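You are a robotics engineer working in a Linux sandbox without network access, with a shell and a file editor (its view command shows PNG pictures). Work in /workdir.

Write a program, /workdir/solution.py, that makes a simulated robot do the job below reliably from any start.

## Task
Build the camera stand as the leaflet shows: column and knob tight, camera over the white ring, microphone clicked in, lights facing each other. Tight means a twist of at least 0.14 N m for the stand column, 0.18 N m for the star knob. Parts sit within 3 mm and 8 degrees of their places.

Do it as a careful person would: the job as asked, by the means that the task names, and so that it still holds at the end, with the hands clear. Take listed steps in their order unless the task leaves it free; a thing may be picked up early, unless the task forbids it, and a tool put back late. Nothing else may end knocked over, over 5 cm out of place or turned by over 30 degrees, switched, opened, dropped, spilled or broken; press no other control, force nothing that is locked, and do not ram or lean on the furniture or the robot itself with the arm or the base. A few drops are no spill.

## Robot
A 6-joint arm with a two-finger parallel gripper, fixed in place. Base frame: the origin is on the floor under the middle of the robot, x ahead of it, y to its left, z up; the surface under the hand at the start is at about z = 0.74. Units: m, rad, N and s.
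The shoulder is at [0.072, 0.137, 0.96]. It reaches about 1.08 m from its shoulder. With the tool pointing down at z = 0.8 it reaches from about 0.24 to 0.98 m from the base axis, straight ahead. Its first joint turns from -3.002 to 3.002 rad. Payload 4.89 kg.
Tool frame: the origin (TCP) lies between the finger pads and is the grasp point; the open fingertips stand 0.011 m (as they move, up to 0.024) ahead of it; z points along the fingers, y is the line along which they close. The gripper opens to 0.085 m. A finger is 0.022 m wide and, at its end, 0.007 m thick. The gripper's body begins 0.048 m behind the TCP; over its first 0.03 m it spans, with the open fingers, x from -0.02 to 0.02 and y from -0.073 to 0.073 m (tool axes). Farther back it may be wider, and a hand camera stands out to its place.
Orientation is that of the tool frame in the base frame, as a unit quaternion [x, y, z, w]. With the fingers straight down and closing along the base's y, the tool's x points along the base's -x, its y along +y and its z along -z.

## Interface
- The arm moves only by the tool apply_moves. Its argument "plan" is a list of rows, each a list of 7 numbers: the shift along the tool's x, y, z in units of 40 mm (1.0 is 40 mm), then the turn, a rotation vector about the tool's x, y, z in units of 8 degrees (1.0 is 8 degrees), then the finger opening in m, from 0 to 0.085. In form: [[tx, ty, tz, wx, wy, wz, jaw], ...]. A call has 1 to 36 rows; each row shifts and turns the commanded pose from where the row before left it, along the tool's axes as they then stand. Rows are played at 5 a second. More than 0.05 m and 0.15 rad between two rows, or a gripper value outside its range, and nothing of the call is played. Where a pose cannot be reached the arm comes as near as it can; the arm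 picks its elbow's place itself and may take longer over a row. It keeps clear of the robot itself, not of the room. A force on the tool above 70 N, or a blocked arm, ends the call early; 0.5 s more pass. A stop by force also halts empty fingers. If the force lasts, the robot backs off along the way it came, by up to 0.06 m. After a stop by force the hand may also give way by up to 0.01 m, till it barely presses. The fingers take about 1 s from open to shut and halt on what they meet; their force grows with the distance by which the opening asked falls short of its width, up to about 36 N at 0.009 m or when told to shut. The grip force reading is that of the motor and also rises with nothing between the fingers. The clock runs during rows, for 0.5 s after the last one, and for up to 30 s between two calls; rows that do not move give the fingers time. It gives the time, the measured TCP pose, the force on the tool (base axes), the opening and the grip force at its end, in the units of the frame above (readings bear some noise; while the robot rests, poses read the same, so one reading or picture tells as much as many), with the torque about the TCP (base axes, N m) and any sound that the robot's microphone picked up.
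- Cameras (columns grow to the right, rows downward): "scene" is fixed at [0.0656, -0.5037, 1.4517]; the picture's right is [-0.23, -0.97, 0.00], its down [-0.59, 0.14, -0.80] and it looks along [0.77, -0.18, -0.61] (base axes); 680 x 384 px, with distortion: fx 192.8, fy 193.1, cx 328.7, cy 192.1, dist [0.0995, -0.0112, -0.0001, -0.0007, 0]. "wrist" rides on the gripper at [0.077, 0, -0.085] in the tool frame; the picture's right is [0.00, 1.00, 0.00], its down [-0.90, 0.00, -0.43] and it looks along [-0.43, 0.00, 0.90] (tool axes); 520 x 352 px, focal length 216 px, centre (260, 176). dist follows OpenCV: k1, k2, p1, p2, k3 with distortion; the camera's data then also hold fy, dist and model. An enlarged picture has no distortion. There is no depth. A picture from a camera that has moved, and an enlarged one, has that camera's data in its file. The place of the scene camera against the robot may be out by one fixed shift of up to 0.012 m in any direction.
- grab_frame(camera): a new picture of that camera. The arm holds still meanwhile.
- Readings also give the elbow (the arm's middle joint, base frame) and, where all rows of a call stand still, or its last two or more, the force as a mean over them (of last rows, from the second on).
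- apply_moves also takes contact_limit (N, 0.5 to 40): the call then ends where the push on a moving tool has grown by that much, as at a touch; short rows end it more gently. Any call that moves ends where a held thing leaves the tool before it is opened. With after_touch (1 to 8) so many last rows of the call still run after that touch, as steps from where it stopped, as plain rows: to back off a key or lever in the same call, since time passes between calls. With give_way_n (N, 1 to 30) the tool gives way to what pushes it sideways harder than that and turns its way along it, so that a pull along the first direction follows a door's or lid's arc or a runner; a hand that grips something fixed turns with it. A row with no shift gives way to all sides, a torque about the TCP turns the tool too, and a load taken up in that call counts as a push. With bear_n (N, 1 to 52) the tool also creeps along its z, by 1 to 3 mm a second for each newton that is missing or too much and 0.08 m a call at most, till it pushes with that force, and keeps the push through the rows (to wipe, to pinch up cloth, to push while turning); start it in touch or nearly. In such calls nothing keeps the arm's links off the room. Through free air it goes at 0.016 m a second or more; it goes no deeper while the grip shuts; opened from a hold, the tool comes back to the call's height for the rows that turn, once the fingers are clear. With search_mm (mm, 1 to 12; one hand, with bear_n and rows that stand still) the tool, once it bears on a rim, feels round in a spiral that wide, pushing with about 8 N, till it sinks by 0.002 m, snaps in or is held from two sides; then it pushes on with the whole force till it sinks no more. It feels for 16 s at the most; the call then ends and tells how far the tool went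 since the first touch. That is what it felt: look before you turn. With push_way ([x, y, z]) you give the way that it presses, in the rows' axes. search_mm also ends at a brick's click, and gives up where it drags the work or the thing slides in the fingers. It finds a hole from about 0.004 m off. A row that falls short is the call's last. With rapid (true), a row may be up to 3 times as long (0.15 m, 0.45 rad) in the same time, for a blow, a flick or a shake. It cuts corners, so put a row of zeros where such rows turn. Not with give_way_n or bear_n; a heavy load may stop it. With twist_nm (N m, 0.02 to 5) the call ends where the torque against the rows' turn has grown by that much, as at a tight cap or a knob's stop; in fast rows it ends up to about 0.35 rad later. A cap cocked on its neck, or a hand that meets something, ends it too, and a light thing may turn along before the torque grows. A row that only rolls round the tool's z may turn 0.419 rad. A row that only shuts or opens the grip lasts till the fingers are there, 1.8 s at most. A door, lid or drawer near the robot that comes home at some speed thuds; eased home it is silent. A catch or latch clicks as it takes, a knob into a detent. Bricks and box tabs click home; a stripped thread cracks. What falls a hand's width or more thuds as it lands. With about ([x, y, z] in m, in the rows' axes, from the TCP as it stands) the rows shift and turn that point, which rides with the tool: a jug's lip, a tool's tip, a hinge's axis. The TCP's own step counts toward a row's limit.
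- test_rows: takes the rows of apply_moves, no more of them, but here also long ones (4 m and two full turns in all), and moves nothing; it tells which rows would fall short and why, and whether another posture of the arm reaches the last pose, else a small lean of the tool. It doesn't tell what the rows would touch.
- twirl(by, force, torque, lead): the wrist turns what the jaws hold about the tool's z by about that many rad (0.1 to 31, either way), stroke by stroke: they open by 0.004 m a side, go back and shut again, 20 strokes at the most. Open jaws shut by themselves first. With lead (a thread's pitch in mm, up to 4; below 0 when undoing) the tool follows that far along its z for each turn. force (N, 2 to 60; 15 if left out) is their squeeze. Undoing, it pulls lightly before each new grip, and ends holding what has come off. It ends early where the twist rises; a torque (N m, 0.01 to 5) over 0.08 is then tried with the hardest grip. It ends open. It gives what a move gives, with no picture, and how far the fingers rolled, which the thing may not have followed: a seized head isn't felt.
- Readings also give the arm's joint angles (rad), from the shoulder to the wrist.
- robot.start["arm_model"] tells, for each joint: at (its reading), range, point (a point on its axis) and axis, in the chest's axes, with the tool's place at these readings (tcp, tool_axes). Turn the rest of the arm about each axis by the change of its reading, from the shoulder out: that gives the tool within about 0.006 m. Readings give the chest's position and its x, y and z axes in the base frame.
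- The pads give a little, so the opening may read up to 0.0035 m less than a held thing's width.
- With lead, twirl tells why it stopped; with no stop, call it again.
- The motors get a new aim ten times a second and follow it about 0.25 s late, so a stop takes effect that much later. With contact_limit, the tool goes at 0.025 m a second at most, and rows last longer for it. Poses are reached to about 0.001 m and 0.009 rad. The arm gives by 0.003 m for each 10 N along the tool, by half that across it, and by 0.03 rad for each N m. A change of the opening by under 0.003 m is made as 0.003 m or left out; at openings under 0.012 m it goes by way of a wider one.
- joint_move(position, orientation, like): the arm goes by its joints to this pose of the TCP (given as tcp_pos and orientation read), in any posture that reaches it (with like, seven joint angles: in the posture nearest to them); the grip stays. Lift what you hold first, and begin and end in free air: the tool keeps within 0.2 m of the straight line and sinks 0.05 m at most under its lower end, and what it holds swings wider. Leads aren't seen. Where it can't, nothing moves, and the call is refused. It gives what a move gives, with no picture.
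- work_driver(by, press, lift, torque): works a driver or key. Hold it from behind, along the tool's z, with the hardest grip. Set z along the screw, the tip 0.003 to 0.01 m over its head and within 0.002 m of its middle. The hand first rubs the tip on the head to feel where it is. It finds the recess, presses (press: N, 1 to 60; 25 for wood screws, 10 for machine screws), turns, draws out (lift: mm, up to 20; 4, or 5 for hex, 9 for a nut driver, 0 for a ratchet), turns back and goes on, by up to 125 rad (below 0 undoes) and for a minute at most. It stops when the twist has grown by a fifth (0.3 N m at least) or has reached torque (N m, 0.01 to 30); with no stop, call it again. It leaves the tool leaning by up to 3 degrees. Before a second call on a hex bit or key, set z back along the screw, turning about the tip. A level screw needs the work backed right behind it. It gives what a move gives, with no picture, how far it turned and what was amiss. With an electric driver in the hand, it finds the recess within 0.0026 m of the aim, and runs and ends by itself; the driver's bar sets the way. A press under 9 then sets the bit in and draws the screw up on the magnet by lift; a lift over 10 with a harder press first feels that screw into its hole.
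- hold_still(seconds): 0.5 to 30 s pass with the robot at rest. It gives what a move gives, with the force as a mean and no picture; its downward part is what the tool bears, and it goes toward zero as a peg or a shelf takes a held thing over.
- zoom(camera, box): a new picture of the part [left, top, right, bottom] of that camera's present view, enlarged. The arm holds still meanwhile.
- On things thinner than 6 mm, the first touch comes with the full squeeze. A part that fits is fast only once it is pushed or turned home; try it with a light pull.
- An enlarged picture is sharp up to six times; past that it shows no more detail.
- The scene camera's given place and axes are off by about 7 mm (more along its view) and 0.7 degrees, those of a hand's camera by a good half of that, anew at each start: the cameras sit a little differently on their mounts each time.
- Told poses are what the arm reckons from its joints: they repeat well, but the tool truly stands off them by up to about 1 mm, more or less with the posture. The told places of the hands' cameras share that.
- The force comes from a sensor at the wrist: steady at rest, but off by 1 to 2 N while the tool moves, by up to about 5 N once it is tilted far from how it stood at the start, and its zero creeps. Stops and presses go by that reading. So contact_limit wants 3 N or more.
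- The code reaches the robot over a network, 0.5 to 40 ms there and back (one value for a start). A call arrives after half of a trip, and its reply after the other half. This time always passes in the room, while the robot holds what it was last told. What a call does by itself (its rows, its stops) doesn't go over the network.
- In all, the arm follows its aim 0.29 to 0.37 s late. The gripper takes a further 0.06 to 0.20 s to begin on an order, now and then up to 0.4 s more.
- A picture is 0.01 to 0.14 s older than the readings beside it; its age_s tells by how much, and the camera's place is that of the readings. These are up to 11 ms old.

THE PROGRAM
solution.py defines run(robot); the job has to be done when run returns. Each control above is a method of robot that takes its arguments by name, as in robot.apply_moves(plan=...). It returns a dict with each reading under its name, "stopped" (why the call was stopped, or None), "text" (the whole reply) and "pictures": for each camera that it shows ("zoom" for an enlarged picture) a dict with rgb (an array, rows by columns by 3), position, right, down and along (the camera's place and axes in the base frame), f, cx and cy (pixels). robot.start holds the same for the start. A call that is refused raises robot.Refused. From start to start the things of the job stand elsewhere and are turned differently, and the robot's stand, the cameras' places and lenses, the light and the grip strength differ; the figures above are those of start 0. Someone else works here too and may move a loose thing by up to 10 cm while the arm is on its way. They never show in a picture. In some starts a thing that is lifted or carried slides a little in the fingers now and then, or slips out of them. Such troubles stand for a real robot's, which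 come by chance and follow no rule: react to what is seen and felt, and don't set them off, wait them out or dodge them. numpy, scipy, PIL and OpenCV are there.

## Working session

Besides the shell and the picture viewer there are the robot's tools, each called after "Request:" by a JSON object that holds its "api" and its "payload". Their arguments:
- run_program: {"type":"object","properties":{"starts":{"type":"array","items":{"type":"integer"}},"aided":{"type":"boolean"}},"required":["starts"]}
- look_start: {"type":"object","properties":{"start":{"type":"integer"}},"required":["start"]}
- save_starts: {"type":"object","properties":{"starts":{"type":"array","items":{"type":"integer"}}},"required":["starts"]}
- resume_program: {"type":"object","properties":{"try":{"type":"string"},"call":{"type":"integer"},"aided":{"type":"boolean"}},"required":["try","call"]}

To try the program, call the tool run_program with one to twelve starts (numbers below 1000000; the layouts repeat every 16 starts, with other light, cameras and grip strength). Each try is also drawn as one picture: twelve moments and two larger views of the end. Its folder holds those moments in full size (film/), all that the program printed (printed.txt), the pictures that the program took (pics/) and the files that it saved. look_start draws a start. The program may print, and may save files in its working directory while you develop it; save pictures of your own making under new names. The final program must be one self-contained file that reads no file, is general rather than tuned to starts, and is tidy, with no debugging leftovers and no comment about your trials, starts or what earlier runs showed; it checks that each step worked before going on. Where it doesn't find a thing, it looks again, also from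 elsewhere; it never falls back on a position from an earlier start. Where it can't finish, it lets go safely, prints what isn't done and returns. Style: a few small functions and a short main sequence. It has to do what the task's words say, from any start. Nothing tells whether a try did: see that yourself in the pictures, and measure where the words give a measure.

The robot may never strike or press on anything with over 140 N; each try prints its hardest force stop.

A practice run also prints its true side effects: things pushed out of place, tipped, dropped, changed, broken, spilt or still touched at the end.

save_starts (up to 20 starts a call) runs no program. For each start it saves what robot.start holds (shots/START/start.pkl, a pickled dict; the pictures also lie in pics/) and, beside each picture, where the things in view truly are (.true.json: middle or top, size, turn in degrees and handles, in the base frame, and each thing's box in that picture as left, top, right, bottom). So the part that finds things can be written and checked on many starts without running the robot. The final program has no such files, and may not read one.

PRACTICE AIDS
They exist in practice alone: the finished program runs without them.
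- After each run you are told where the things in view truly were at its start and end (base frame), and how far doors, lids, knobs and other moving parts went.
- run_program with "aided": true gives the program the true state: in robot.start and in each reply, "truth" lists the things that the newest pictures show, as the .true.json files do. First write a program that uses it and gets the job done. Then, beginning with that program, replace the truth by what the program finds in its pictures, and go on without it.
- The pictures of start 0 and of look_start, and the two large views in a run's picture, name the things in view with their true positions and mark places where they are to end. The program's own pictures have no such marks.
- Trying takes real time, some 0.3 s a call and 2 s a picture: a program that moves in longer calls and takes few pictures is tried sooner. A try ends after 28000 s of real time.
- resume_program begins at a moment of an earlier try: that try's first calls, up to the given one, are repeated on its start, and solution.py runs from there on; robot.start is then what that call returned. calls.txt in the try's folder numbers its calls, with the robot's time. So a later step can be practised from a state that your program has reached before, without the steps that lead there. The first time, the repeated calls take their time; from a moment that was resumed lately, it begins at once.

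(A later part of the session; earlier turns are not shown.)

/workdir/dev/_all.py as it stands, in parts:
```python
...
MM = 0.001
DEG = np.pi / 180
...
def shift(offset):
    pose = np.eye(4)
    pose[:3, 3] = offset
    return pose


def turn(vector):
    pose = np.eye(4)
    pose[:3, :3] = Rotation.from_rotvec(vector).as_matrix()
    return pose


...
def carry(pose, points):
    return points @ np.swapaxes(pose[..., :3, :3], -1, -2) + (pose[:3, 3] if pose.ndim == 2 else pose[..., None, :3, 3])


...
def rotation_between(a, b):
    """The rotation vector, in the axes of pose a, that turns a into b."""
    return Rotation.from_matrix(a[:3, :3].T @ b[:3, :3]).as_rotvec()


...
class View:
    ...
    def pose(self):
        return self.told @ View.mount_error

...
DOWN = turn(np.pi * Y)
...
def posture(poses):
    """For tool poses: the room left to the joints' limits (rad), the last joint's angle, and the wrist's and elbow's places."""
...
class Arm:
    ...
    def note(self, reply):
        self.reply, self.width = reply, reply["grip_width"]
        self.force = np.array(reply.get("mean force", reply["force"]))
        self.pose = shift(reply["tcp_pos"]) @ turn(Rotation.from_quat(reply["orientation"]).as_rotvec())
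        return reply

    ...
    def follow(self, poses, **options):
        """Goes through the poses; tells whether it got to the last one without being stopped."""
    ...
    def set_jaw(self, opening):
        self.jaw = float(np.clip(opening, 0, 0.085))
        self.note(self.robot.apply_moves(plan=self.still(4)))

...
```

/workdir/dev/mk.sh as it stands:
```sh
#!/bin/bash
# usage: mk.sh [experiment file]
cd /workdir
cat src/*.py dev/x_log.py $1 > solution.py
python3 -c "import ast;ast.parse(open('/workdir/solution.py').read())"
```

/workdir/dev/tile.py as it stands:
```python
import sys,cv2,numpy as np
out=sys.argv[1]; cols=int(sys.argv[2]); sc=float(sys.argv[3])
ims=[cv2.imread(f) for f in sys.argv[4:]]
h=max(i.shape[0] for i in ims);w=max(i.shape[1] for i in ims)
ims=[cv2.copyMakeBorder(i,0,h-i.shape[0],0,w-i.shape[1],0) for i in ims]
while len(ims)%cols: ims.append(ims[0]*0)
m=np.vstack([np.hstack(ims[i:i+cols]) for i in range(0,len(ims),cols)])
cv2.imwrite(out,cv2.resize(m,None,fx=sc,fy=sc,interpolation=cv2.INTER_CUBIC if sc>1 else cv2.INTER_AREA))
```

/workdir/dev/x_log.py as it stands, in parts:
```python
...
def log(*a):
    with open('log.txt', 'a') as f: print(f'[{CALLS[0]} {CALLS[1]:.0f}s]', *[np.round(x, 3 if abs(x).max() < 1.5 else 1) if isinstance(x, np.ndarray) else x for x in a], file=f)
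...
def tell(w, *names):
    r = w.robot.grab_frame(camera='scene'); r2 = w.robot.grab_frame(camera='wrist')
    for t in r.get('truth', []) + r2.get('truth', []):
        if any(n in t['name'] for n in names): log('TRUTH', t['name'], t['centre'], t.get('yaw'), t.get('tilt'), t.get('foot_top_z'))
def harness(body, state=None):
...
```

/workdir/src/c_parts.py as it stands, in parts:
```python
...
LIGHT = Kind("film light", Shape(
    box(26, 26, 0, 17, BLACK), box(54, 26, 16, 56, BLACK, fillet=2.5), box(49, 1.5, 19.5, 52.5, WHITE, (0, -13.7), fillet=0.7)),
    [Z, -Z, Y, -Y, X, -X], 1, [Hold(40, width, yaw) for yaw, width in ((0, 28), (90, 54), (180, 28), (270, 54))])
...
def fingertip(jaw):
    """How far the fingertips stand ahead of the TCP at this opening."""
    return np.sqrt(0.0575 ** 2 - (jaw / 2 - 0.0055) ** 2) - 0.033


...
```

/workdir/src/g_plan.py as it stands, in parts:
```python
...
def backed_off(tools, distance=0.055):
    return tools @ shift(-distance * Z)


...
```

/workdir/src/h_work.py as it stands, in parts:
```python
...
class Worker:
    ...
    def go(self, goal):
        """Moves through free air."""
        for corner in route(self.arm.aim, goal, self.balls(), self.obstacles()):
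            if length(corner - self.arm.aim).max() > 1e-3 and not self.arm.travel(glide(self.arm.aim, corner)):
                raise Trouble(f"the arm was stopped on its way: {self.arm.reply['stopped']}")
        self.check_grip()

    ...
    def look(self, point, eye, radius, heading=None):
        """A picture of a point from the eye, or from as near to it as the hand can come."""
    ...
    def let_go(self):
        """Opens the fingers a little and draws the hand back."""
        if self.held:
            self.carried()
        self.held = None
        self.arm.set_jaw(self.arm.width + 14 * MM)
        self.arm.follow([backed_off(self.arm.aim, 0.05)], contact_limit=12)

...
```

View /workdir/dev/t.png

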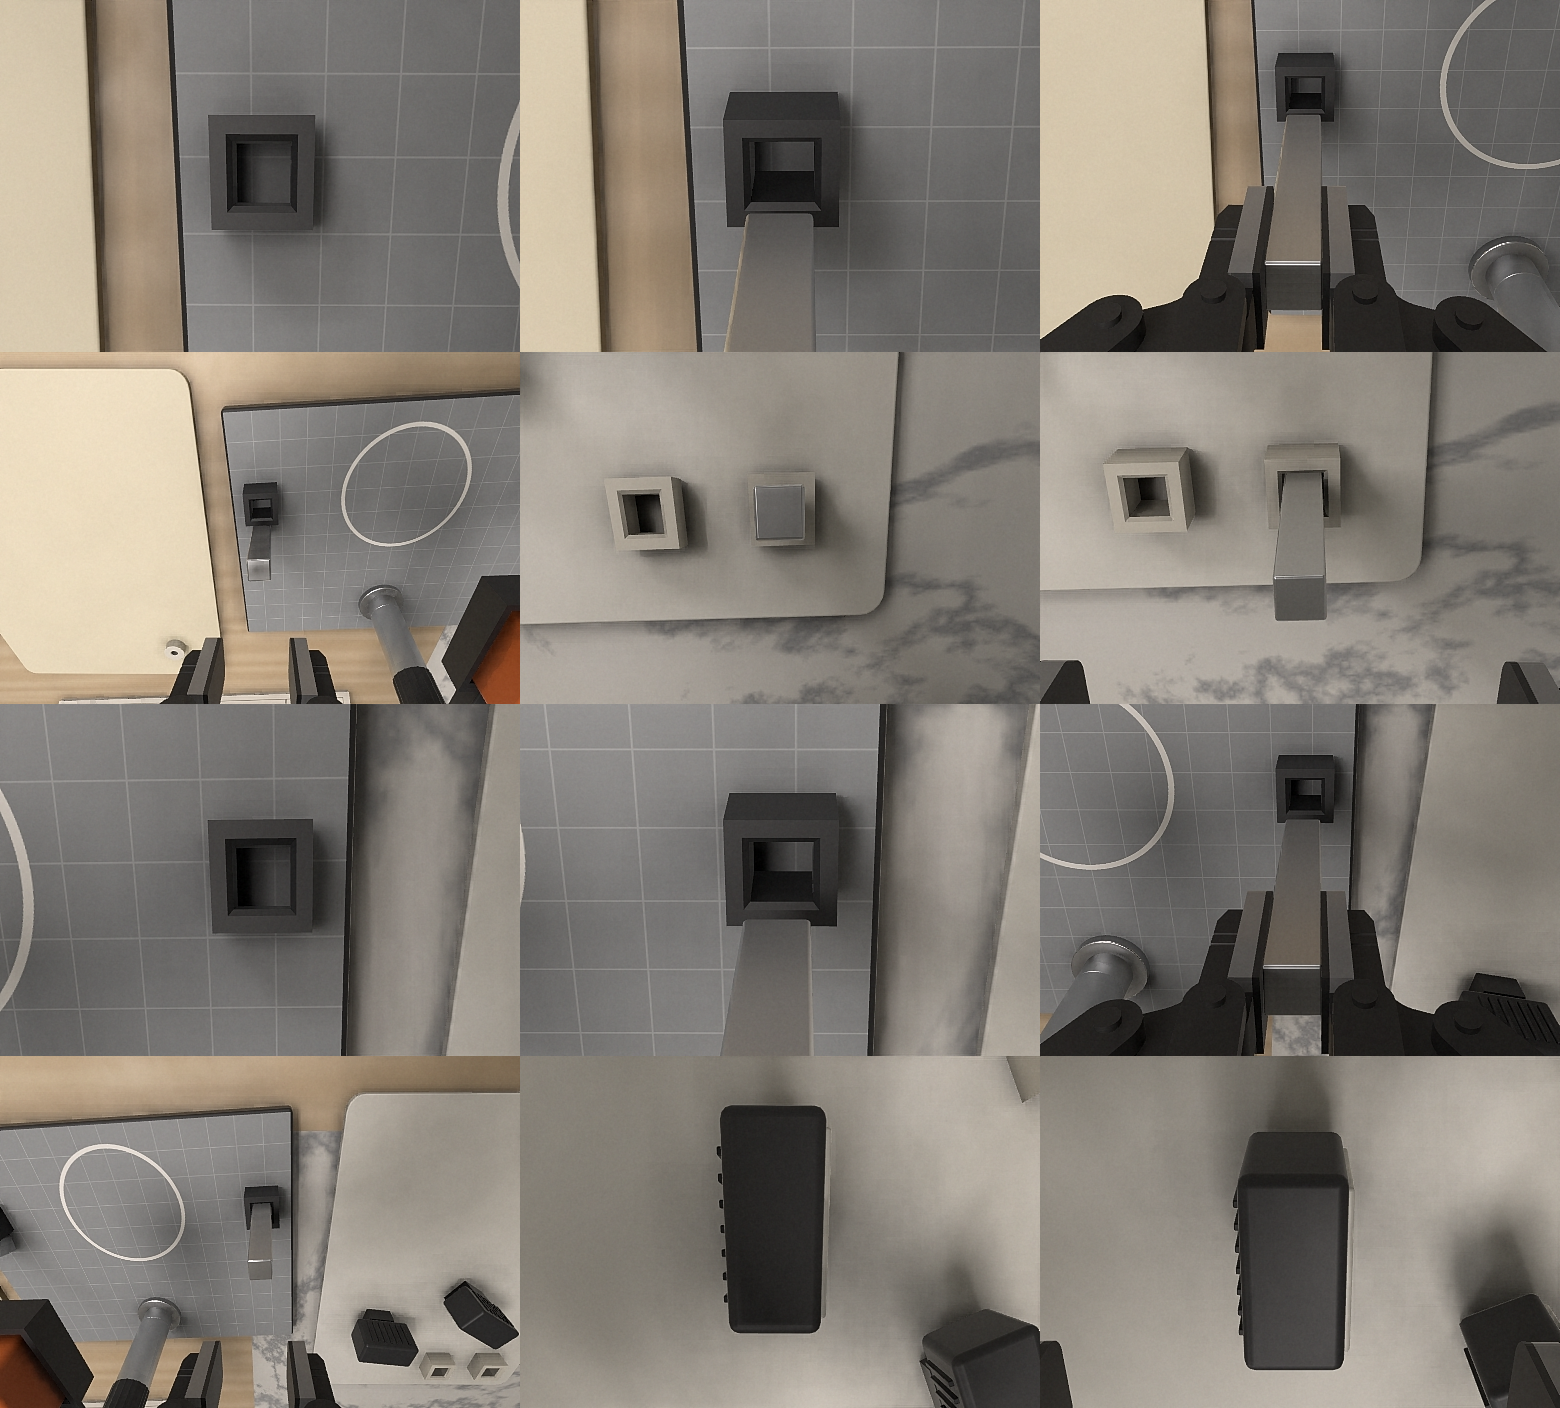

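View /workdir/dev/t2.png

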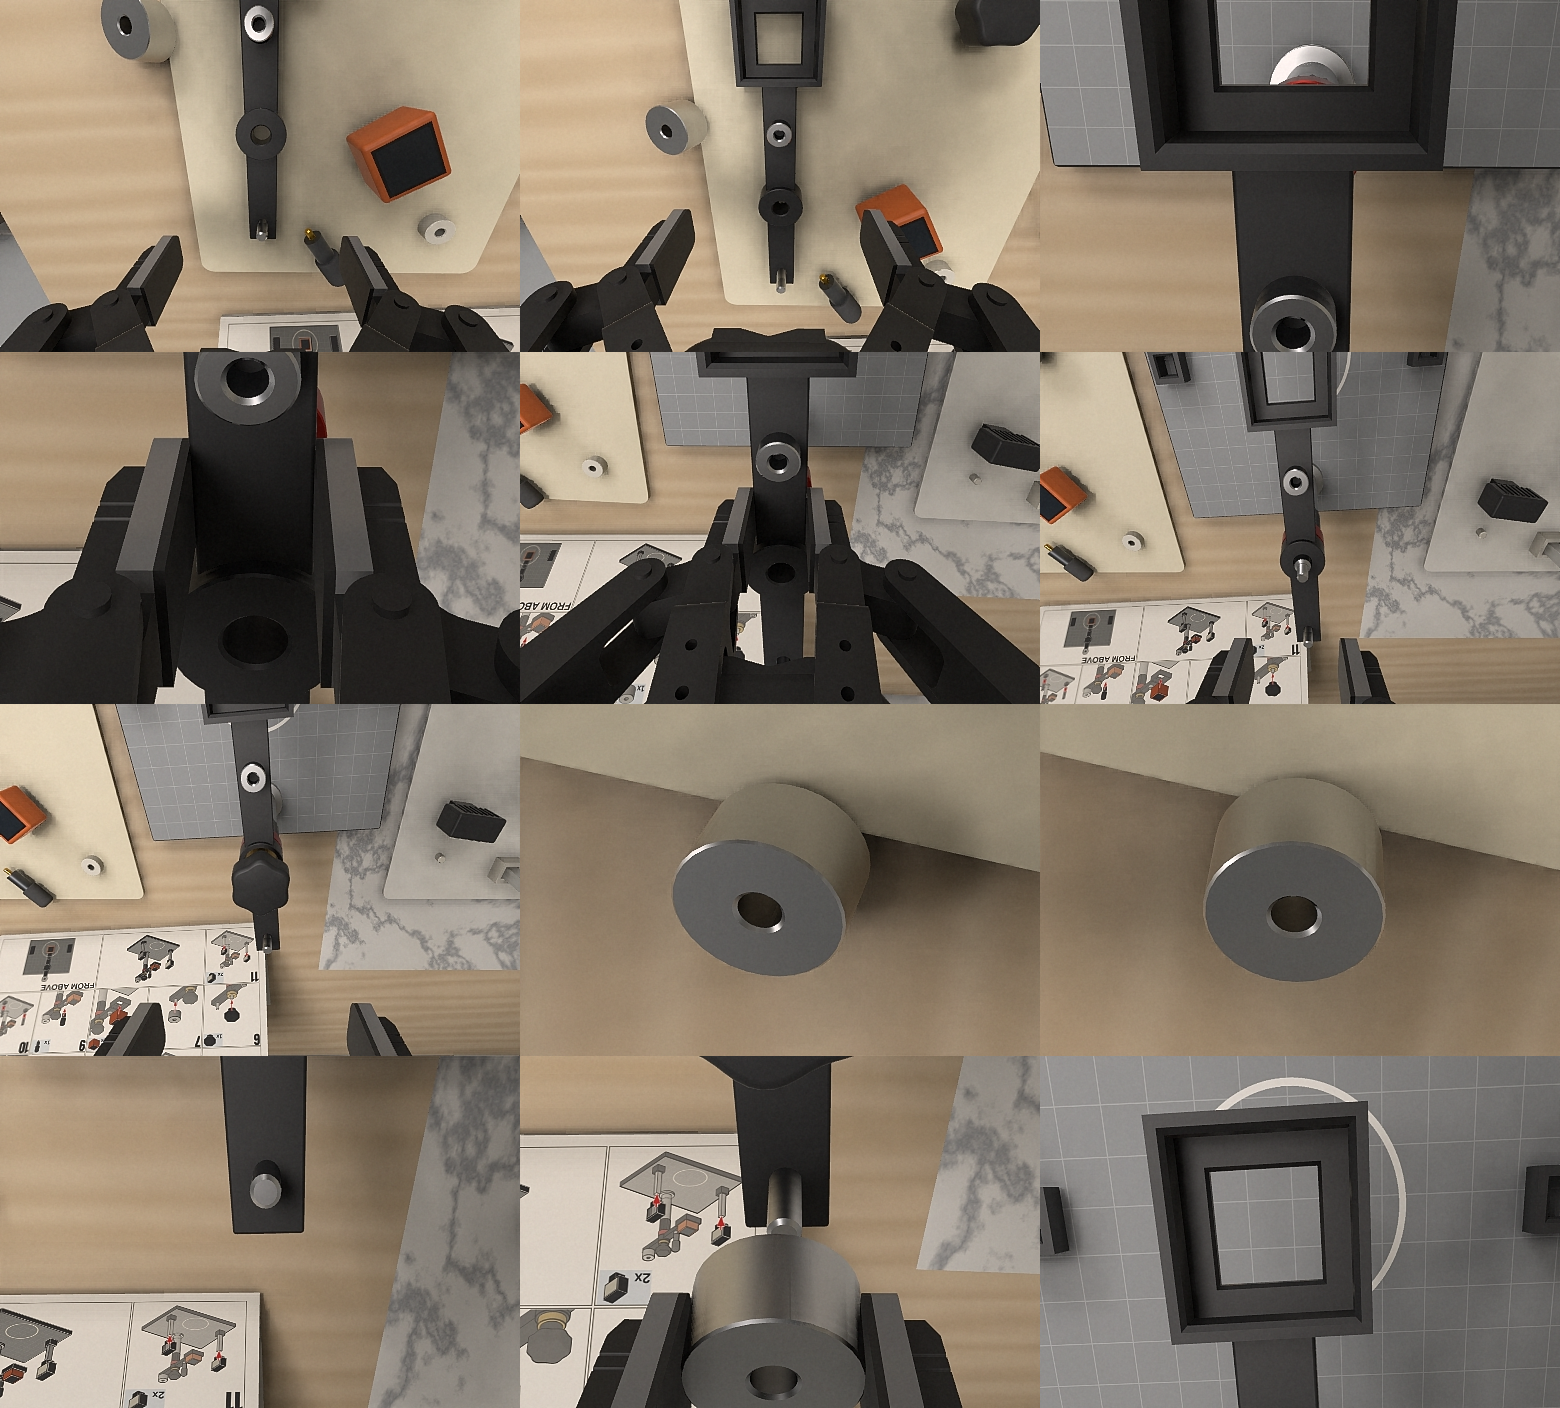

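```bash
cd /workdir; tail -3 runs/014_start18/calls.txt; sed -n 300,322p runs/014_start18/calls.txt; cat > dev/e6.py <<'EOF'
def body(w):
    arm=w.arm; robot=w.robot; arm.aim=arm.pose; arm.jaw=0.085
    col=w.built[1].pose; A=w.built[3].pose
    def around(p,r,dist,els,azs,tag):
        for el in els:
            for az in azs:
                d=np.array([np.cos(el*DEG)*np.cos(az*DEG),np.cos(el*DEG)*np.sin(az*DEG),np.sin(el*DEG)])
                try: w.look(p,p+dist*d,r); log(tag,el,az)
                except Trouble as t: log(t)
    L=[t for t in w.lying if t.kind is LIGHT]
    around(L[0].middle,.045,.2,[45],[90,135,180,225,270],'light')
    around(carry(A,np.array([0,-.09,.02])),.065,.22,[40],[90,140,180,230,270],'front')
    around(carry(A,np.array([0,.02,.015])),.065,.22,[35],[90,135,225,270],'rear')
    around(carry(A,np.array([0,.02,.015])),.065,.22,[85],[180],'rear')
    P=w.built[10]; around(P.middle,.06,.22,[45],[100,150,200],'post')
    around(carry(col,np.array([0,0,.01])),.035,.25,[35],[130,230],'flange')
    log('knob test')
    K=w.built[5]; 
    tool=min([K.pose@turn(k*60*DEG*Z)@shift([0,0,.021])@DOWN@shift((0.010-fingertip(.04))*Z) for k in range(6)],key=lambda t:abs(posture(t)[1]))
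    arm.jaw=.06; w.go(backed_off(tool,.06)); arm.follow([tool],contact_limit=6); arm.set_jaw(0)
    for ang in [0]+[2]*10+[-2]*16:
        arm.follow([arm.aim@turn(ang*DEG*Z)]); r=robot.grab_frame(camera='wrist') if ang==0 else {}
        r=arm.note(robot.hold_still(seconds=.5))
        log('turn',ang,round(rotation_between(tool,arm.pose)[2]/DEG,2),r['moment'],r['grip_width'],[k for k in r if k not in ('time_s','tcp_pos','orientation','force','moment','grip_width','finger_force','joint angles','elbow','chest position','chest axes','text','stopped','pictures','mean force')])
    log(r['text'])
    w.let_go()
run=harness(body,'014_start18/state_11.pkl')
EOF
dev/mk.sh dev/e6.py
```

```text
381 958.2 s zoom
382 959.9 s apply_moves
383 959.9 s zoom
300 826.6 s zoom
301 826.7 s zoom
302 828.3 s apply_moves
303 829.6 s apply_moves
304 836.6 s apply_moves
305 837.7 s apply_moves
306 838.9 s apply_moves
307 840.5 s apply_moves
308 843.5 s apply_moves
309 845.0 s apply_moves
310 845.0 s zoom
311 847.5 s apply_moves
312 849.2 s apply_moves
313 853.6 s apply_moves
314 855.4 s apply_moves
315 855.4 s zoom
316 857.1 s apply_moves
317 857.1 s zoom
318 858.7 s apply_moves
319 861.4 s apply_moves
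320 863.2 s apply_moves
321 865.6 s apply_moves
322 867.1 s apply_moves
```

Request:
{"api": "resume_program", "payload": {"try": "014_start18", "call": 383, "aided": true}}

```text
start 18: the program ran to its end; ended at 1128 s after 110 calls; force stops 0; side effects: none; picture: runs/015_start18/film.png
truly, at the start (base frame, m): camera stand base middle [0.622, -0.193, 0.76], turned -87.0 degrees; stop collar middle [0.589, 0.04, 0.756], turned 8.0 degrees; camera arm middle [0.665, -0.56, 0.765], turned -90.0 degrees; brass washer middle [0.688, 0.245, 0.751], turned 91.0 degrees; counterweight middle [0.632, -0.631, 0.756], turned 94.0 degrees; cube camera middle [0.703, -0.474, 0.77], turned 120.0 degrees; lamp post middle [0.778, 0.19, 0.798], turned -90.0 degrees; film light middle [0.676, 0.126, 0.776], turned 58.0 degrees; lamp post middle [0.778, 0.13, 0.798], turned -90.0 degrees; film light middle [0.71, 0.042, 0.776], turned 82.0 degrees; stand column middle [0.61, 0.098, 0.763], turned 117.0 degrees; star knob middle [0.563, -0.442, 0.763], turned 61.0 degrees; microphone middle [0.798, -0.506, 0.759], turned 33.0 degrees; cream parts board middle [0.663, -0.49, 0.75], turned -90.0 degrees
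truly, at the end (base frame, m): camera stand base middle [0.622, -0.193, 0.76], turned -87.0 degrees; stop collar middle [0.692, -0.189, 0.903], turned -34.0 degrees; camera arm middle [0.669, -0.203, 0.928], turned -59.0 degrees; brass washer middle [0.693, -0.189, 0.933], turned 3.0 degrees; counterweight middle [0.753, -0.153, 0.936], turned -167.0 degrees; cube camera middle [0.594, -0.247, 0.929], turned -149.0 degrees; lamp post middle [0.571, -0.081, 0.809], turned -87.0 degrees; film light middle [0.676, 0.126, 0.776], turned 58.0 degrees; lamp post middle [0.596, -0.31, 0.809], turned -87.0 degrees; film light middle [0.71, 0.042, 0.776], turned 82.0 degrees; stand column middle [0.692, -0.189, 0.858], turned -14.0 degrees; star knob middle [0.692, -0.189, 0.953], turned 50.0 degrees; microphone middle [0.641, -0.22, 0.958], turned -163.0 degrees; camera stand leaflet middle [0.978, -0.393, 0.873], turned -87.0 degrees; white parts board middle [0.663, 0.11, 0.754], turned -90.0 degrees; cream parts board middle [0.663, -0.49, 0.75], turned -90.0 degrees
```

```bash
cd /workdir; ls runs | tail -1; cat runs/015*/log.txt | cut -c1-300
```

```text
015_start18
[334 962s] light 45 90
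[336 966s] light 45 135
[338 969s] light 45 180
[340 973s] light 45 225
[344 980s] light 45 270
[346 985s] front 40 90
[348 989s] front 40 140
[350 992s] front 40 180
[352 996s] front 40 230
[354 998s] front 40 270
[357 1007s] rear 35 90
[359 1011s] rear 35 135
[363 1019s] rear 35 225
[365 1022s] rear 35 270
[367 1026s] rear 85 180
[369 1030s] post 45 100
[371 1033s] post 45 150
[373 1036s] post 45 200
[375 1040s] flange 35 130
[379 1050s] flange 35 230
[379 1050s] knob test
[387 1066s] turn 0 0.03 [-0.02, 0.05, -0.03] 0.0421 ['truth']
[389 1068s] turn 2 1.31 [-0.01, 0.04, 0.46] 0.0421 ['truth']
[391 1070s] turn 2 2.97 [-0.04, 0.05, 0.44] 0.0421 ['truth']
[393 1072s] turn 2 5.23 [0.02, 0.03, 0.41] 0.0421 ['truth']
[395 1074s] turn 2 7.04 [-0.02, 0.02, 0.38] 0.0416 ['truth']
[397 1077s] turn 2 9.07 [0.04, 0.05, 0.4] 0.0416 ['truth']
[399 1079s] turn 2 11.13 [-0.02, 0.01, 0.4] 0.0416 ['truth']
[401 1081s] turn 2 13.31 [-0.04, 0.02, 0.4] 0.0411 ['truth']
[403 1083s] turn 2 15.01 [-0.03, 0.04, 0.44] 0.0416 ['truth']
[405 1086s] turn 2 17.22 [-0.05, 0.08, 0.47] 0.0416 ['truth']
[407 1088s] turn 2 19.07 [-0.04, 0.04, 0.52] 0.0416 ['truth']
[409 1090s] turn -2 18.46 [-0.02, 0.02, -0.2] 0.0416 ['truth']
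[411 1092s] turn -2 16.24 [-0.04, 0.04, -0.21] 0.0416 ['truth']
[413 1094s] turn -2 14.54 [-0.01, 0.04, -0.19] 0.0416 ['truth']
[415 1097s] turn -2 12.33 [-0.04, 0.06, -0.2] 0.0416 ['truth']
[417 1099s] turn -2 10.52 [-0.01, 0.0, -0.18] 0.0416 ['truth']
[419 1101s] turn -2 8.23 [-0.08, 0.02, -0.16] 0.0416 ['truth']
[421 1103s] turn -2 6.42 [-0.05, 0.01, -0.16] 0.0416 ['truth']
[423 1106s] turn -2 4.64 [-0.02, 0.02, -0.18] 0.0416 ['truth']
[425 1108s] turn -2 2.25 [-0.05, -0.02, -0.12] 0.0416 ['truth']
[427 1110s] turn -2 0.47 [-0.04, 0.05, -0.13] 0.0416 ['truth']
[429 1112s] turn -2 -1.75 [-0.02, 0.06, -0.12] 0.0416 ['truth']
[431 1114s] turn -2 -3.62 [-0.02, 0.04, -0.11] 0.0416 ['truth']
[433 1117s] turn -2 -5.95 [-0.01, 0.05, -0.08] 0.0416 ['truth']
[435 1119s] turn -2 -7.82 [-0.02, 0.05, -0.07] 0.0416 ['truth']
[437 1121s] turn -2 -10.02 [-0.02, 0.08, -0.05] 0.0416 ['truth']
[439 1123s] turn -2 -12.0 [-0.01, 0.01, -0.03] 0.0416 ['truth']
[439 1123s] time_s: 1123.3
tcp_pos: [0.6933, -0.1896, 0.9704]
orientation: [0.13, 0.992, -0.001, 0.002]
force: [0.0, 0.3, -0.4]
mean force: [0.16, 0.29, -0.36]
moment: [-0.01, 0.01, -0.03]
grip_width: 0.0416
finger_force: 25.6
joint angles: [-0.496, 0.431, 0.0, 1.489, 1.925, 1.571, -0.236]
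elbow: [0.2202, -0.0779, 1.346]
chest position: [-0.0001, 0.0, 0.96]
chest axes: [[1.0, 0.0, 0.0], [0.0, 1.0, 0.0], [0.0, 0.0, 1.0]]
```

```bash
cd /workdir; grep -n twirl runs/014_start18/calls.txt; sed -n 84,95p runs/014_start18/calls.txt; sed -n 274,284p runs/014_start18/calls.txt; cat runs/013_start18/log.txt | cut -c1-250 | tail -12; cd runs/015_start18/pics; ls *zoom.png | tr '\n' ' '; python3 /workdir/dev/tile.py /workdir/dev/t.png 4 0.9 $(ls *zoom.png | head -20)
```

```text
83:83 213.8 s twirl
86:86 267.3 s twirl
89:89 292.8 s twirl
192:192 523.4 s twirl
193:193 588.9 s twirl
194:194 627.1 s twirl
84 213.8 s grab_frame
85 213.8 s grab_frame
86 267.3 s twirl
87 267.3 s grab_frame
88 267.3 s grab_frame
89 292.8 s twirl
90 292.8 s grab_frame
91 294.6 s apply_moves
92 297.7 s apply_moves
93 299.8 s apply_moves
94 301.1 s apply_moves
95 304.7 s apply_moves
274 776.0 s zoom
275 777.5 s apply_moves
276 778.7 s apply_moves
277 785.4 s apply_moves
278 787.0 s apply_moves
279 788.3 s apply_moves
280 790.5 s apply_moves
281 793.5 s apply_moves
282 797.0 s apply_moves
283 797.0 s zoom
284 799.3 s apply_moves
[83 214s]   < {'by': 12, 'force': 30, 'torque': 0.3, 'lead': 1.5} tcp_pos: [0.6913, -0.1891, 0.9065] | force: [-0.3, 0.1, 0.6] | mean force: [-0.3, 0.16, 0.36] | moment: [0.0, -0.04, -0.01] | grip_width: 0.0452 | fingers rolled: 12.008 | strokes: 5
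[83 214s] tw [-1.1  0.2  4.9]
[85 214s] TRUTH stand column [0.692, -0.189, 0.861] -8.0 0 [0.768, 0.953]
[85 214s] TRUTH stand column [0.692, -0.189, 0.861] -8.0 0 [0.768, 0.953]
[86 267s]   < {'by': 12, 'force': 30, 'torque': 0.3, 'lead': 1.5} tcp_pos: [0.6925, -0.1894, 0.9051] | force: [-0.3, 0.3, 0.5] | mean force: [-0.22, 0.21, 0.46] | moment: [-0.04, -0.05, -0.01] | grip_width: 0.0452 | fingers rolled: 12.008 | strokes: 
[86 267s] tw [ 0.1 -0.1  3.5]
[88 267s] TRUTH stand column [0.692, -0.189, 0.858] 25.0 0 [0.765, 0.95]
[88 267s] TRUTH stand column [0.692, -0.189, 0.858] 25.0 0 [0.765, 0.95]
[89 293s]   < {'by': 12, 'force': 30, 'torque': 0.3, 'lead': 1.5} tcp_pos: [0.6929, -0.1897, 0.9051] | force: [-0.3, 0.4, 0.6] | mean force: [-0.38, 0.44, 0.52] | moment: [-0.06, -0.07, -0.01] | grip_width: 0.0452 | fingers rolled: 1.274 | strokes: 3
[89 293s] tw [ 0.5 -0.4  3.5]
[91 293s] TRUTH stand column [0.692, -0.189, 0.857] -42.0 0 [0.765, 0.95]
[91 293s] TRUTH stand column [0.692, -0.189, 0.857] -42.0 0 [0.765, 0.95]
428_zoom.png 431_zoom.png 433_zoom.png 435_zoom.png 437_zoom.png 441_zoom.png 443_zoom.png 445_zoom.png 447_zoom.png 449_zoom.png 451_zoom.png 454_zoom.png 457_zoom.png 461_zoom.png 463_zoom.png 465_zoom.png 467_zoom.png 469_zoom.png 471_zoom.png 473_zoom.png 477_zoom.png 
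```

View /workdir/dev/t.png

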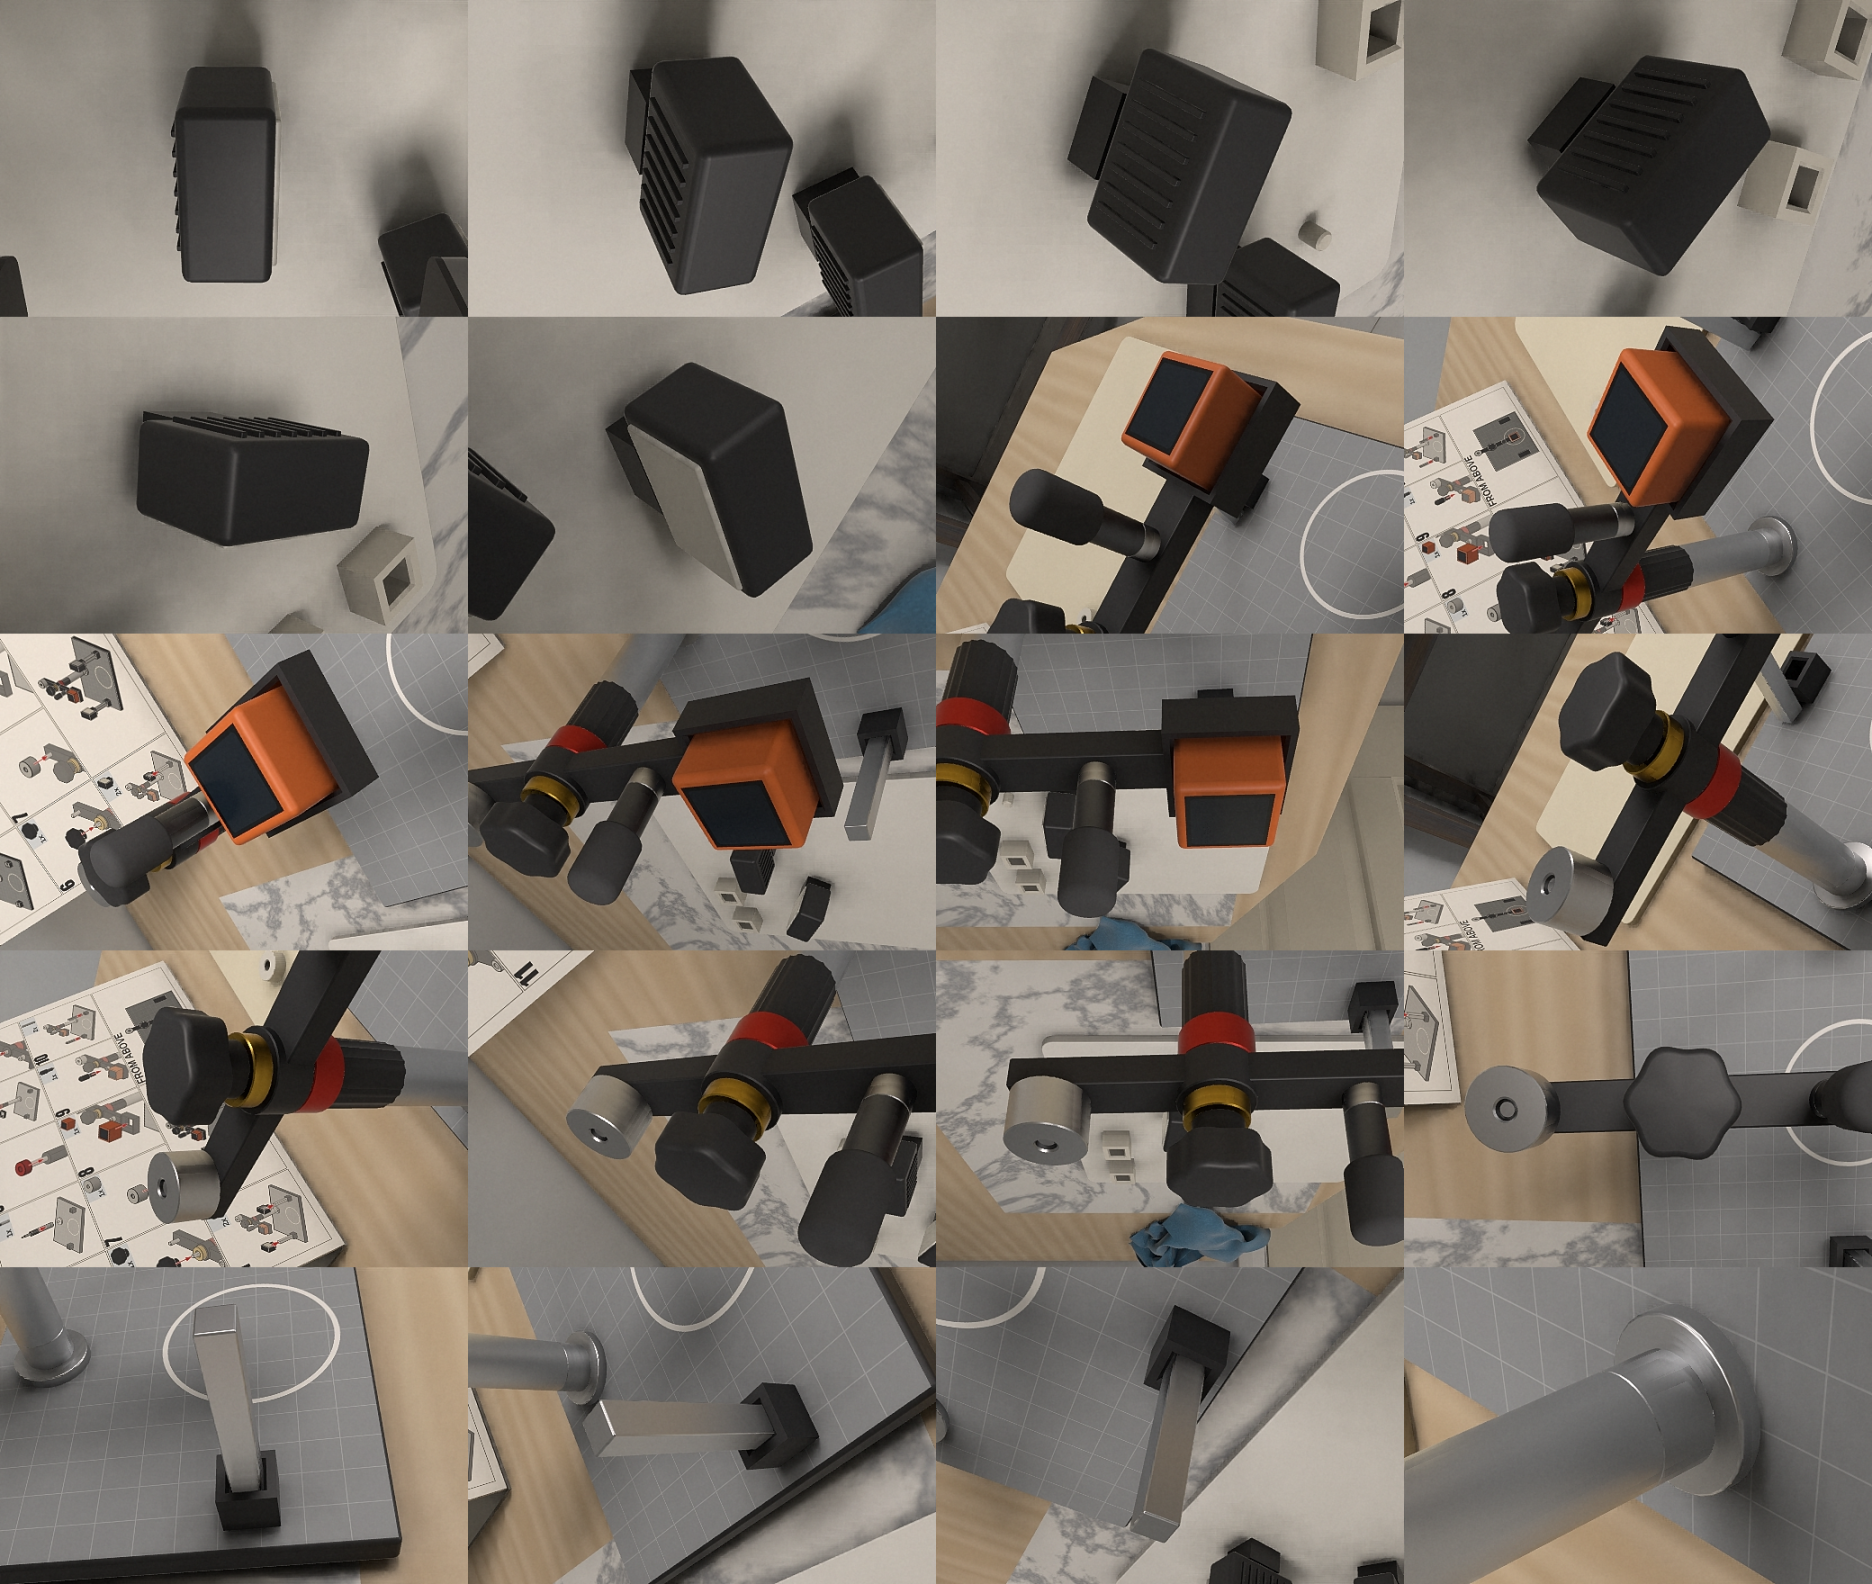

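```bash
cd /workdir; cat > dev/e7.py <<'EOF'
def body(w):
    arm=w.arm; robot=w.robot; arm.aim=arm.pose; arm.jaw=arm.width; tool=arm.pose
    log(arm.reply['joint angles'])
    arm.set_jaw(0)
    for ang in [0]+[-3]*2+[3]*2+[4]*14:
        arm.follow([arm.aim@turn(ang*DEG*Z)]); r=arm.reply
        log('turn',ang,round(rotation_between(tool,arm.pose)[2]/DEG,2),r['moment'],r['grip_width'],r['text'].split('\n')[-1][:60] if 'truth' not in r['text'].split('\n')[-1] else '')
    tell(w,'column')
    for tq in (.6,.9,1.3,2):
        r=arm.note(robot.twirl(by=3,force=30,torque=tq,lead=1.5)); log(r['text'][-200:]); tell(w,'column')
    arm.aim=arm.pose; tool=arm.pose; arm.set_jaw(0)
    for ang in [0]+[-4]*14:
        arm.follow([arm.aim@turn(ang*DEG*Z)]); r=arm.reply
        log('turn',ang,round(rotation_between(tool,arm.pose)[2]/DEG,2),r['moment'],r['grip_width'])
    tell(w,'column')
run=harness(body)
EOF
dev/mk.sh dev/e7.py
```

```text
(no output)
```

Request:
{"api": "resume_program", "payload": {"try": "014_start18", "call": 90, "aided": true}}

```text
start 18: the program ran to its end; ended at 442 s after 52 calls; force stops 0; side effects: rig column is still touched; picture: runs/016_start18/film.png
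truly, at the start (base frame, m): camera stand base middle [0.622, -0.193, 0.76], turned -87.0 degrees; stop collar middle [0.589, 0.04, 0.756], turned 8.0 degrees; camera arm middle [0.665, -0.56, 0.765], turned -90.0 degrees; brass washer middle [0.688, 0.245, 0.751], turned 91.0 degrees; counterweight middle [0.632, -0.631, 0.756], turned 94.0 degrees; cube camera middle [0.703, -0.474, 0.77], turned 120.0 degrees; lamp post middle [0.778, 0.19, 0.798], turned -90.0 degrees; film light middle [0.676, 0.126, 0.776], turned 58.0 degrees; lamp post middle [0.778, 0.13, 0.798], turned -90.0 degrees; film light middle [0.71, 0.042, 0.776], turned 82.0 degrees; stand column middle [0.61, 0.098, 0.763], turned 117.0 degrees; star knob middle [0.563, -0.442, 0.763], turned 61.0 degrees; microphone middle [0.798, -0.506, 0.759], turned 33.0 degrees; cream parts board middle [0.663, -0.49, 0.75], turned -90.0 degrees
truly, at the end (base frame, m): camera stand base middle [0.622, -0.193, 0.76], turned -87.0 degrees; stop collar middle [0.589, 0.04, 0.756], turned 8.0 degrees; camera arm middle [0.665, -0.56, 0.765], turned -90.0 degrees; brass washer middle [0.688, 0.245, 0.751], turned 91.0 degrees; counterweight middle [0.632, -0.631, 0.756], turned 94.0 degrees; cube camera middle [0.703, -0.474, 0.77], turned 120.0 degrees; lamp post middle [0.778, 0.19, 0.798], turned -90.0 degrees; film light middle [0.676, 0.126, 0.776], turned 58.0 degrees; lamp post middle [0.778, 0.13, 0.798], turned -90.0 degrees; film light middle [0.71, 0.042, 0.776], turned 82.0 degrees; stand column middle [0.692, -0.189, 0.858], turned 13.0 degrees; star knob middle [0.563, -0.442, 0.763], turned 61.0 degrees; microphone middle [0.798, -0.506, 0.759], turned 33.0 degrees; cream parts board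 middle [0.663, -0.49, 0.75], turned -90.0 degrees; white parts board middle [0.663, 0.11, 0.754], turned -90.0 degrees; camera stand leaflet middle [0.978, -0.393, 0.873], turned -87.0 degrees
```

```bash
cd /workdir; cat runs/016*/log.txt | cut -c1-420
```

```text
[0 0s] [-0.492, 0.499, 0.0, 1.562, 2.054, 1.578, 0.38]
[2 296s] turn 0 -0.0 [-0.06, -0.08, -0.04] 0.0296 chest axes: [[1.0, 0.0, 0.0], [0.0, 1.0, 0.0], [0.0, 0.0, 1.
[3 297s] turn -3 -2.77 [-0.04, -0.08, -0.25] 0.0296 chest axes: [[1.0, 0.0, 0.0], [0.0, 1.0, 0.0], [0.0, 0.0, 1.
[4 298s] turn -3 -5.54 [0.0, -0.09, -0.27] 0.0296 chest axes: [[1.0, 0.0, 0.0], [0.0, 1.0, 0.0], [0.0, 0.0, 1.
[5 300s] turn 3 -3.39 [-0.06, -0.05, 0.22] 0.0296 chest axes: [[1.0, 0.0, 0.0], [0.0, 1.0, 0.0], [0.0, 0.0, 1.
[6 301s] turn 3 -0.51 [-0.04, -0.09, 0.22] 0.0296 chest axes: [[1.0, 0.0, 0.0], [0.0, 1.0, 0.0], [0.0, 0.0, 1.
[7 302s] turn 4 3.18 [-0.02, -0.08, 0.38] 0.0296 chest axes: [[1.0, 0.0, 0.0], [0.0, 1.0, 0.0], [0.0, 0.0, 1.
[8 303s] turn 4 7.59 [0.03, -0.11, 0.32] 0.0299 chest axes: [[1.0, 0.0, 0.0], [0.0, 1.0, 0.0], [0.0, 0.0, 1.
[9 305s] turn 4 11.28 [0.1, -0.07, 0.31] 0.0299 chest axes: [[1.0, 0.0, 0.0], [0.0, 1.0, -0.0001], [0.0, 0.0
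[10 306s] turn 4 15.61 [0.01, -0.13, 0.17] 0.0299 chest axes: [[1.0, 0.0, 0.0], [0.0, 1.0, 0.0], [0.0, 0.0, 1.
[11 307s] turn 4 19.17 [0.06, -0.14, 0.34] 0.0296 chest axes: [[1.0, 0.0, 0.0], [0.0, 1.0, -0.0001], [0.0, 0.0
[12 308s] turn 4 23.36 [-0.03, -0.06, 0.46] 0.0299 chest axes: [[1.0, 0.0, 0.0], [0.0, 1.0, 0.0], [0.0, 0.0, 1.
[13 310s] turn 4 27.44 [0.0, -0.17, 0.3] 0.0299 chest axes: [[1.0, 0.0, 0.0], [0.0, 1.0, 0.0], [0.0, 0.0, 1.
[14 311s] turn 4 31.43 [0.08, -0.13, 0.27] 0.0299 chest axes: [[1.0, 0.0, 0.0], [0.0, 1.0, -0.0001], [0.0, 0.0
[15 312s] turn 4 35.65 [-0.05, -0.1, 0.25] 0.0296 chest axes: [[1.0, 0.0, 0.0], [0.0, 1.0, 0.0], [0.0, 0.0, 1.
[16 313s] turn 4 39.13 [-0.02, -0.1, 0.34] 0.0296 chest axes: [[1.0, 0.0, 0.0], [0.0, 1.0, 0.0], [0.0, 0.0, 1.
[17 314s] turn 4 43.27 [-0.05, -0.09, 0.37] 0.0299 chest axes: [[1.0, 0.0, 0.0], [0.0, 1.0, 0.0], [0.0, 0.0, 1.
[18 316s] turn 4 47.49 [-0.02, -0.18, 0.3] 0.0299 chest axes: [[1.0, 0.0, 0.0], [0.0, 1.0, -0.0001], [0.0, 0.0
[19 317s] turn 4 51.39 [-0.01, -0.12, 0.17] 0.0299 chest axes: [[1.0, 0.0, 0.0001], [0.0, 1.0, 0.0], [-0.0001, 
[20 318s] turn 4 55.47 [-0.03, -0.1, 0.28] 0.0296 chest axes: [[1.0, 0.0, 0.0], [0.0, 1.0, 0.0], [0.0, 0.0, 1.
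[22 318s] TRUTH stand column [0.692, -0.189, 0.857] -42.0 0 [0.765, 0.95]
[22 318s] TRUTH stand column [0.692, -0.189, 0.857] -42.0 0 [0.765, 0.95]
[23 336s]   < {'by': 3, 'force': 30, 'torque': 0.6, 'lead': 1.5} tcp_pos: [0.6937, -0.1875, 0.906] | force: [-0.5, 0.3, 0.8] | mean force: [-0.42, 0.12, 0.67] | moment: [-0.04, -0.1, -0.02] | grip_width: 0.0452 | fingers rolled: 3.002 | strokes: 2
[23 336s] 7, 0.0, 1.564, 2.054, 1.576, 2.257]
elbow: [0.242, -0.0889, 1.333]
chest position: [-0.0001, 0.0, 0.96]
chest axes: [[1.0, 0.0, 0.0], [0.0, 1.0, 0.0], [0.0, 0.0, 1.0]]
fingers rolled: 3.002
strokes: 2
[25 336s] TRUTH stand column [0.692, -0.189, 0.857] -42.0 0 [0.765, 0.95]
[25 336s] TRUTH stand column [0.692, -0.189, 0.857] -42.0 0 [0.765, 0.95]
[26 372s]   < {'by': 3, 'force': 30, 'torque': 0.9, 'lead': 1.5} tcp_pos: [0.6929, -0.1886, 0.9071] | force: [-0.5, 0.4, 0.1] | mean force: [-0.45, 0.41, 0.21] | moment: [-0.06, -0.09, -0.03] | grip_width: 0.0452 | fingers rolled: 3.002 | strokes: 4
[26 372s] , 0.0, 1.562, 2.051, 1.569, 2.098]
elbow: [0.242, -0.0898, 1.3341]
chest position: [-0.0001, 0.0, 0.96]
chest axes: [[1.0, 0.0, 0.0], [0.0, 1.0, 0.0], [0.0, 0.0, 1.0]]
fingers rolled: 3.002
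strokes: 4
[28 372s] TRUTH stand column [0.692, -0.189, 0.857] -42.0 0 [0.765, 0.95]
[28 372s] TRUTH stand column [0.692, -0.189, 0.857] -42.0 0 [0.765, 0.95]
[29 397s]   < {'by': 3, 'force': 30, 'torque': 1.3, 'lead': 1.5} tcp_pos: [0.6925, -0.1891, 0.9081] | force: [-0.6, 0.8, 0.3] | mean force: [-0.58, 0.68, 0.26] | moment: [-0.1, -0.11, -0.01] | grip_width: 0.0452 | fingers rolled: 3.002 | strokes: 3
[29 397s] 92, 0.0, 1.567, 2.054, 1.562, 1.941]
elbow: [0.24, -0.0899, 1.335]
chest position: [-0.0001, 0.0, 0.96]
chest axes: [[1.0, 0.0, 0.0], [0.0, 1.0, 0.0], [0.0, 0.0, 1.0]]
fingers rolled: 3.002
strokes: 3
[31 397s] TRUTH stand column [0.692, -0.189, 0.857] -42.0 0 [0.765, 0.95]
[31 397s] TRUTH stand column [0.692, -0.189, 0.857] -42.0 0 [0.765, 0.95]
[32 422s]   < {'by': 3, 'force': 30, 'torque': 2, 'lead': 1.5} tcp_pos: [0.6918, -0.189, 0.9087] | force: [-0.2, 0.2, 0.2] | mean force: [-0.13, 0.28, 0.2] | moment: [-0.02, -0.04, 0.0] | grip_width: 0.0452 | fingers rolled: 3.002 | strokes: 3
[32 422s] , 0.0, 1.574, 2.065, 1.557, 1.777]
elbow: [0.2382, -0.0891, 1.336]
chest position: [-0.0001, 0.0, 0.96]
chest axes: [[1.0, 0.0, 0.0], [0.0, 1.0, 0.0], [0.0, 0.0, 1.0]]
fingers rolled: 3.002
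strokes: 3
[34 422s] TRUTH stand column [0.692, -0.189, 0.857] -42.0 0 [0.765, 0.95]
[34 422s] TRUTH stand column [0.692, -0.189, 0.857] -42.0 0 [0.765, 0.95]
[36 425s] turn 0 -0.0 [-0.08, -0.1, -0.01] 0.0299
[37 426s] turn -4 -3.28 [-0.08, -0.03, -0.26] 0.0299
[38 427s] turn -4 -7.43 [-0.05, -0.06, -0.23] 0.0299
[39 429s] turn -4 -11.54 [-0.04, -0.06, -0.21] 0.0299
[40 430s] turn -4 -15.71 [-0.01, -0.05, -0.15] 0.0299
[41 431s] turn -4 -19.77 [-0.01, -0.07, -0.11] 0.0299
[42 432s] turn -4 -23.94 [-0.03, -0.03, -0.07] 0.0299
[43 434s] turn -4 -27.87 [-0.08, 0.0, -0.05] 0.0299
[44 435s] turn -4 -31.86 [0.0, -0.04, -0.03] 0.0299
[45 436s] turn -4 -36.0 [-0.08, -0.02, 0.0] 0.0299
[46 437s] turn -4 -39.81 [-0.08, 0.23, -0.05] 0.0299
[47 438s] turn -4 -44.02 [-0.08, 0.22, -0.04] 0.0299
[48 440s] turn -4 -47.67 [-0.06, 0.2, -0.03] 0.0299
[49 441s] turn -4 -51.9 [-0.13, 0.18, -0.01] 0.0299
[50 442s] turn -4 -56.14 [-0.06, 0.2, -0.04] 0.0299
[52 442s] TRUTH stand column [0.692, -0.189, 0.858] 13.0 0 [0.765, 0.95]
[52 442s] TRUTH stand column [0.692, -0.189, 0.858] 13.0 0 [0.765, 0.95]
```

```bash
cd /workdir; cat > dev/e7.py <<'EOF'
def body(w):
    arm=w.arm; robot=w.robot; arm.aim=arm.pose; arm.jaw=0; tool=arm.pose
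    def say(tag):
        r=arm.reply; log(tag,(arm.pose-tool)[:3,3]/MM,arm.force,[l for l in r['text'].split('\n') if not l.startswith(('time_s','tcp','orient','force','mean','moment','grip','finger','joint','elbow','chest','truth'))],[k for k in r if k not in ('time_s','tcp_pos','orientation','force','moment','grip_width','finger_force','joint angles','elbow','chest position','chest axes','text','stopped','pictures','mean force','truth')])
    for d in [2,2,-2,-2,-2,-2,-2,-2,-2,-2,2,2,2,2,2,2,2,2,2,2]:
        arm.follow([shift(d*MM*Z)@arm.aim]); say(d)
    tell(w,'micro','arm','column')
run=harness(body)
EOF
dev/mk.sh dev/e7.py
```

```text
(no output)
```

Request:
{"api": "resume_program", "payload": {"try": "014_start18", "call": 276, "aided": true}}

```text
start 18: the program ran to its end; ended at 803 s after 23 calls; force stops 0; side effects: rig mic is still touched; picture: runs/017_start18/film.png
truly, at the start (base frame, m): camera stand base middle [0.622, -0.193, 0.76], turned -87.0 degrees; stop collar middle [0.589, 0.04, 0.756], turned 8.0 degrees; camera arm middle [0.665, -0.56, 0.765], turned -90.0 degrees; brass washer middle [0.688, 0.245, 0.751], turned 91.0 degrees; counterweight middle [0.632, -0.631, 0.756], turned 94.0 degrees; cube camera middle [0.703, -0.474, 0.77], turned 120.0 degrees; lamp post middle [0.778, 0.19, 0.798], turned -90.0 degrees; film light middle [0.676, 0.126, 0.776], turned 58.0 degrees; lamp post middle [0.778, 0.13, 0.798], turned -90.0 degrees; film light middle [0.71, 0.042, 0.776], turned 82.0 degrees; stand column middle [0.61, 0.098, 0.763], turned 117.0 degrees; star knob middle [0.563, -0.442, 0.763], turned 61.0 degrees; microphone middle [0.798, -0.506, 0.759], turned 33.0 degrees; cream parts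 board middle [0.663, -0.49, 0.75], turned -90.0 degrees
truly, at the end (base frame, m): camera stand base middle [0.622, -0.193, 0.76], turned -87.0 degrees; stop collar middle [0.692, -0.189, 0.903], turned -63.0 degrees; camera arm middle [0.665, -0.19, 0.928], turned -88.0 degrees; brass washer middle [0.693, -0.189, 0.933], turned -26.0 degrees; counterweight middle [0.763, -0.187, 0.936], turned 164.0 degrees; cube camera middle [0.578, -0.193, 0.929], turned -178.0 degrees; lamp post middle [0.778, 0.19, 0.798], turned -90.0 degrees; film light middle [0.676, 0.126, 0.776], turned 58.0 degrees; lamp post middle [0.778, 0.13, 0.798], turned -90.0 degrees; film light middle [0.71, 0.042, 0.776], turned 82.0 degrees; stand column middle [0.692, -0.189, 0.857], turned -42.0 degrees; star knob middle [0.692, -0.189, 0.953], turned 27.0 degrees; microphone middle [0.632, -0.19, 0.975], turned 167.0 degrees; white parts board middle [0.663, 0.11, 0.754], turned -90.0 degrees; cream parts board middle [0.663, -0.49, 0.75], turned -90.0 degrees; camera stand leaflet middle [0.978, -0.393, 0.873], turned -87.0 degrees
```

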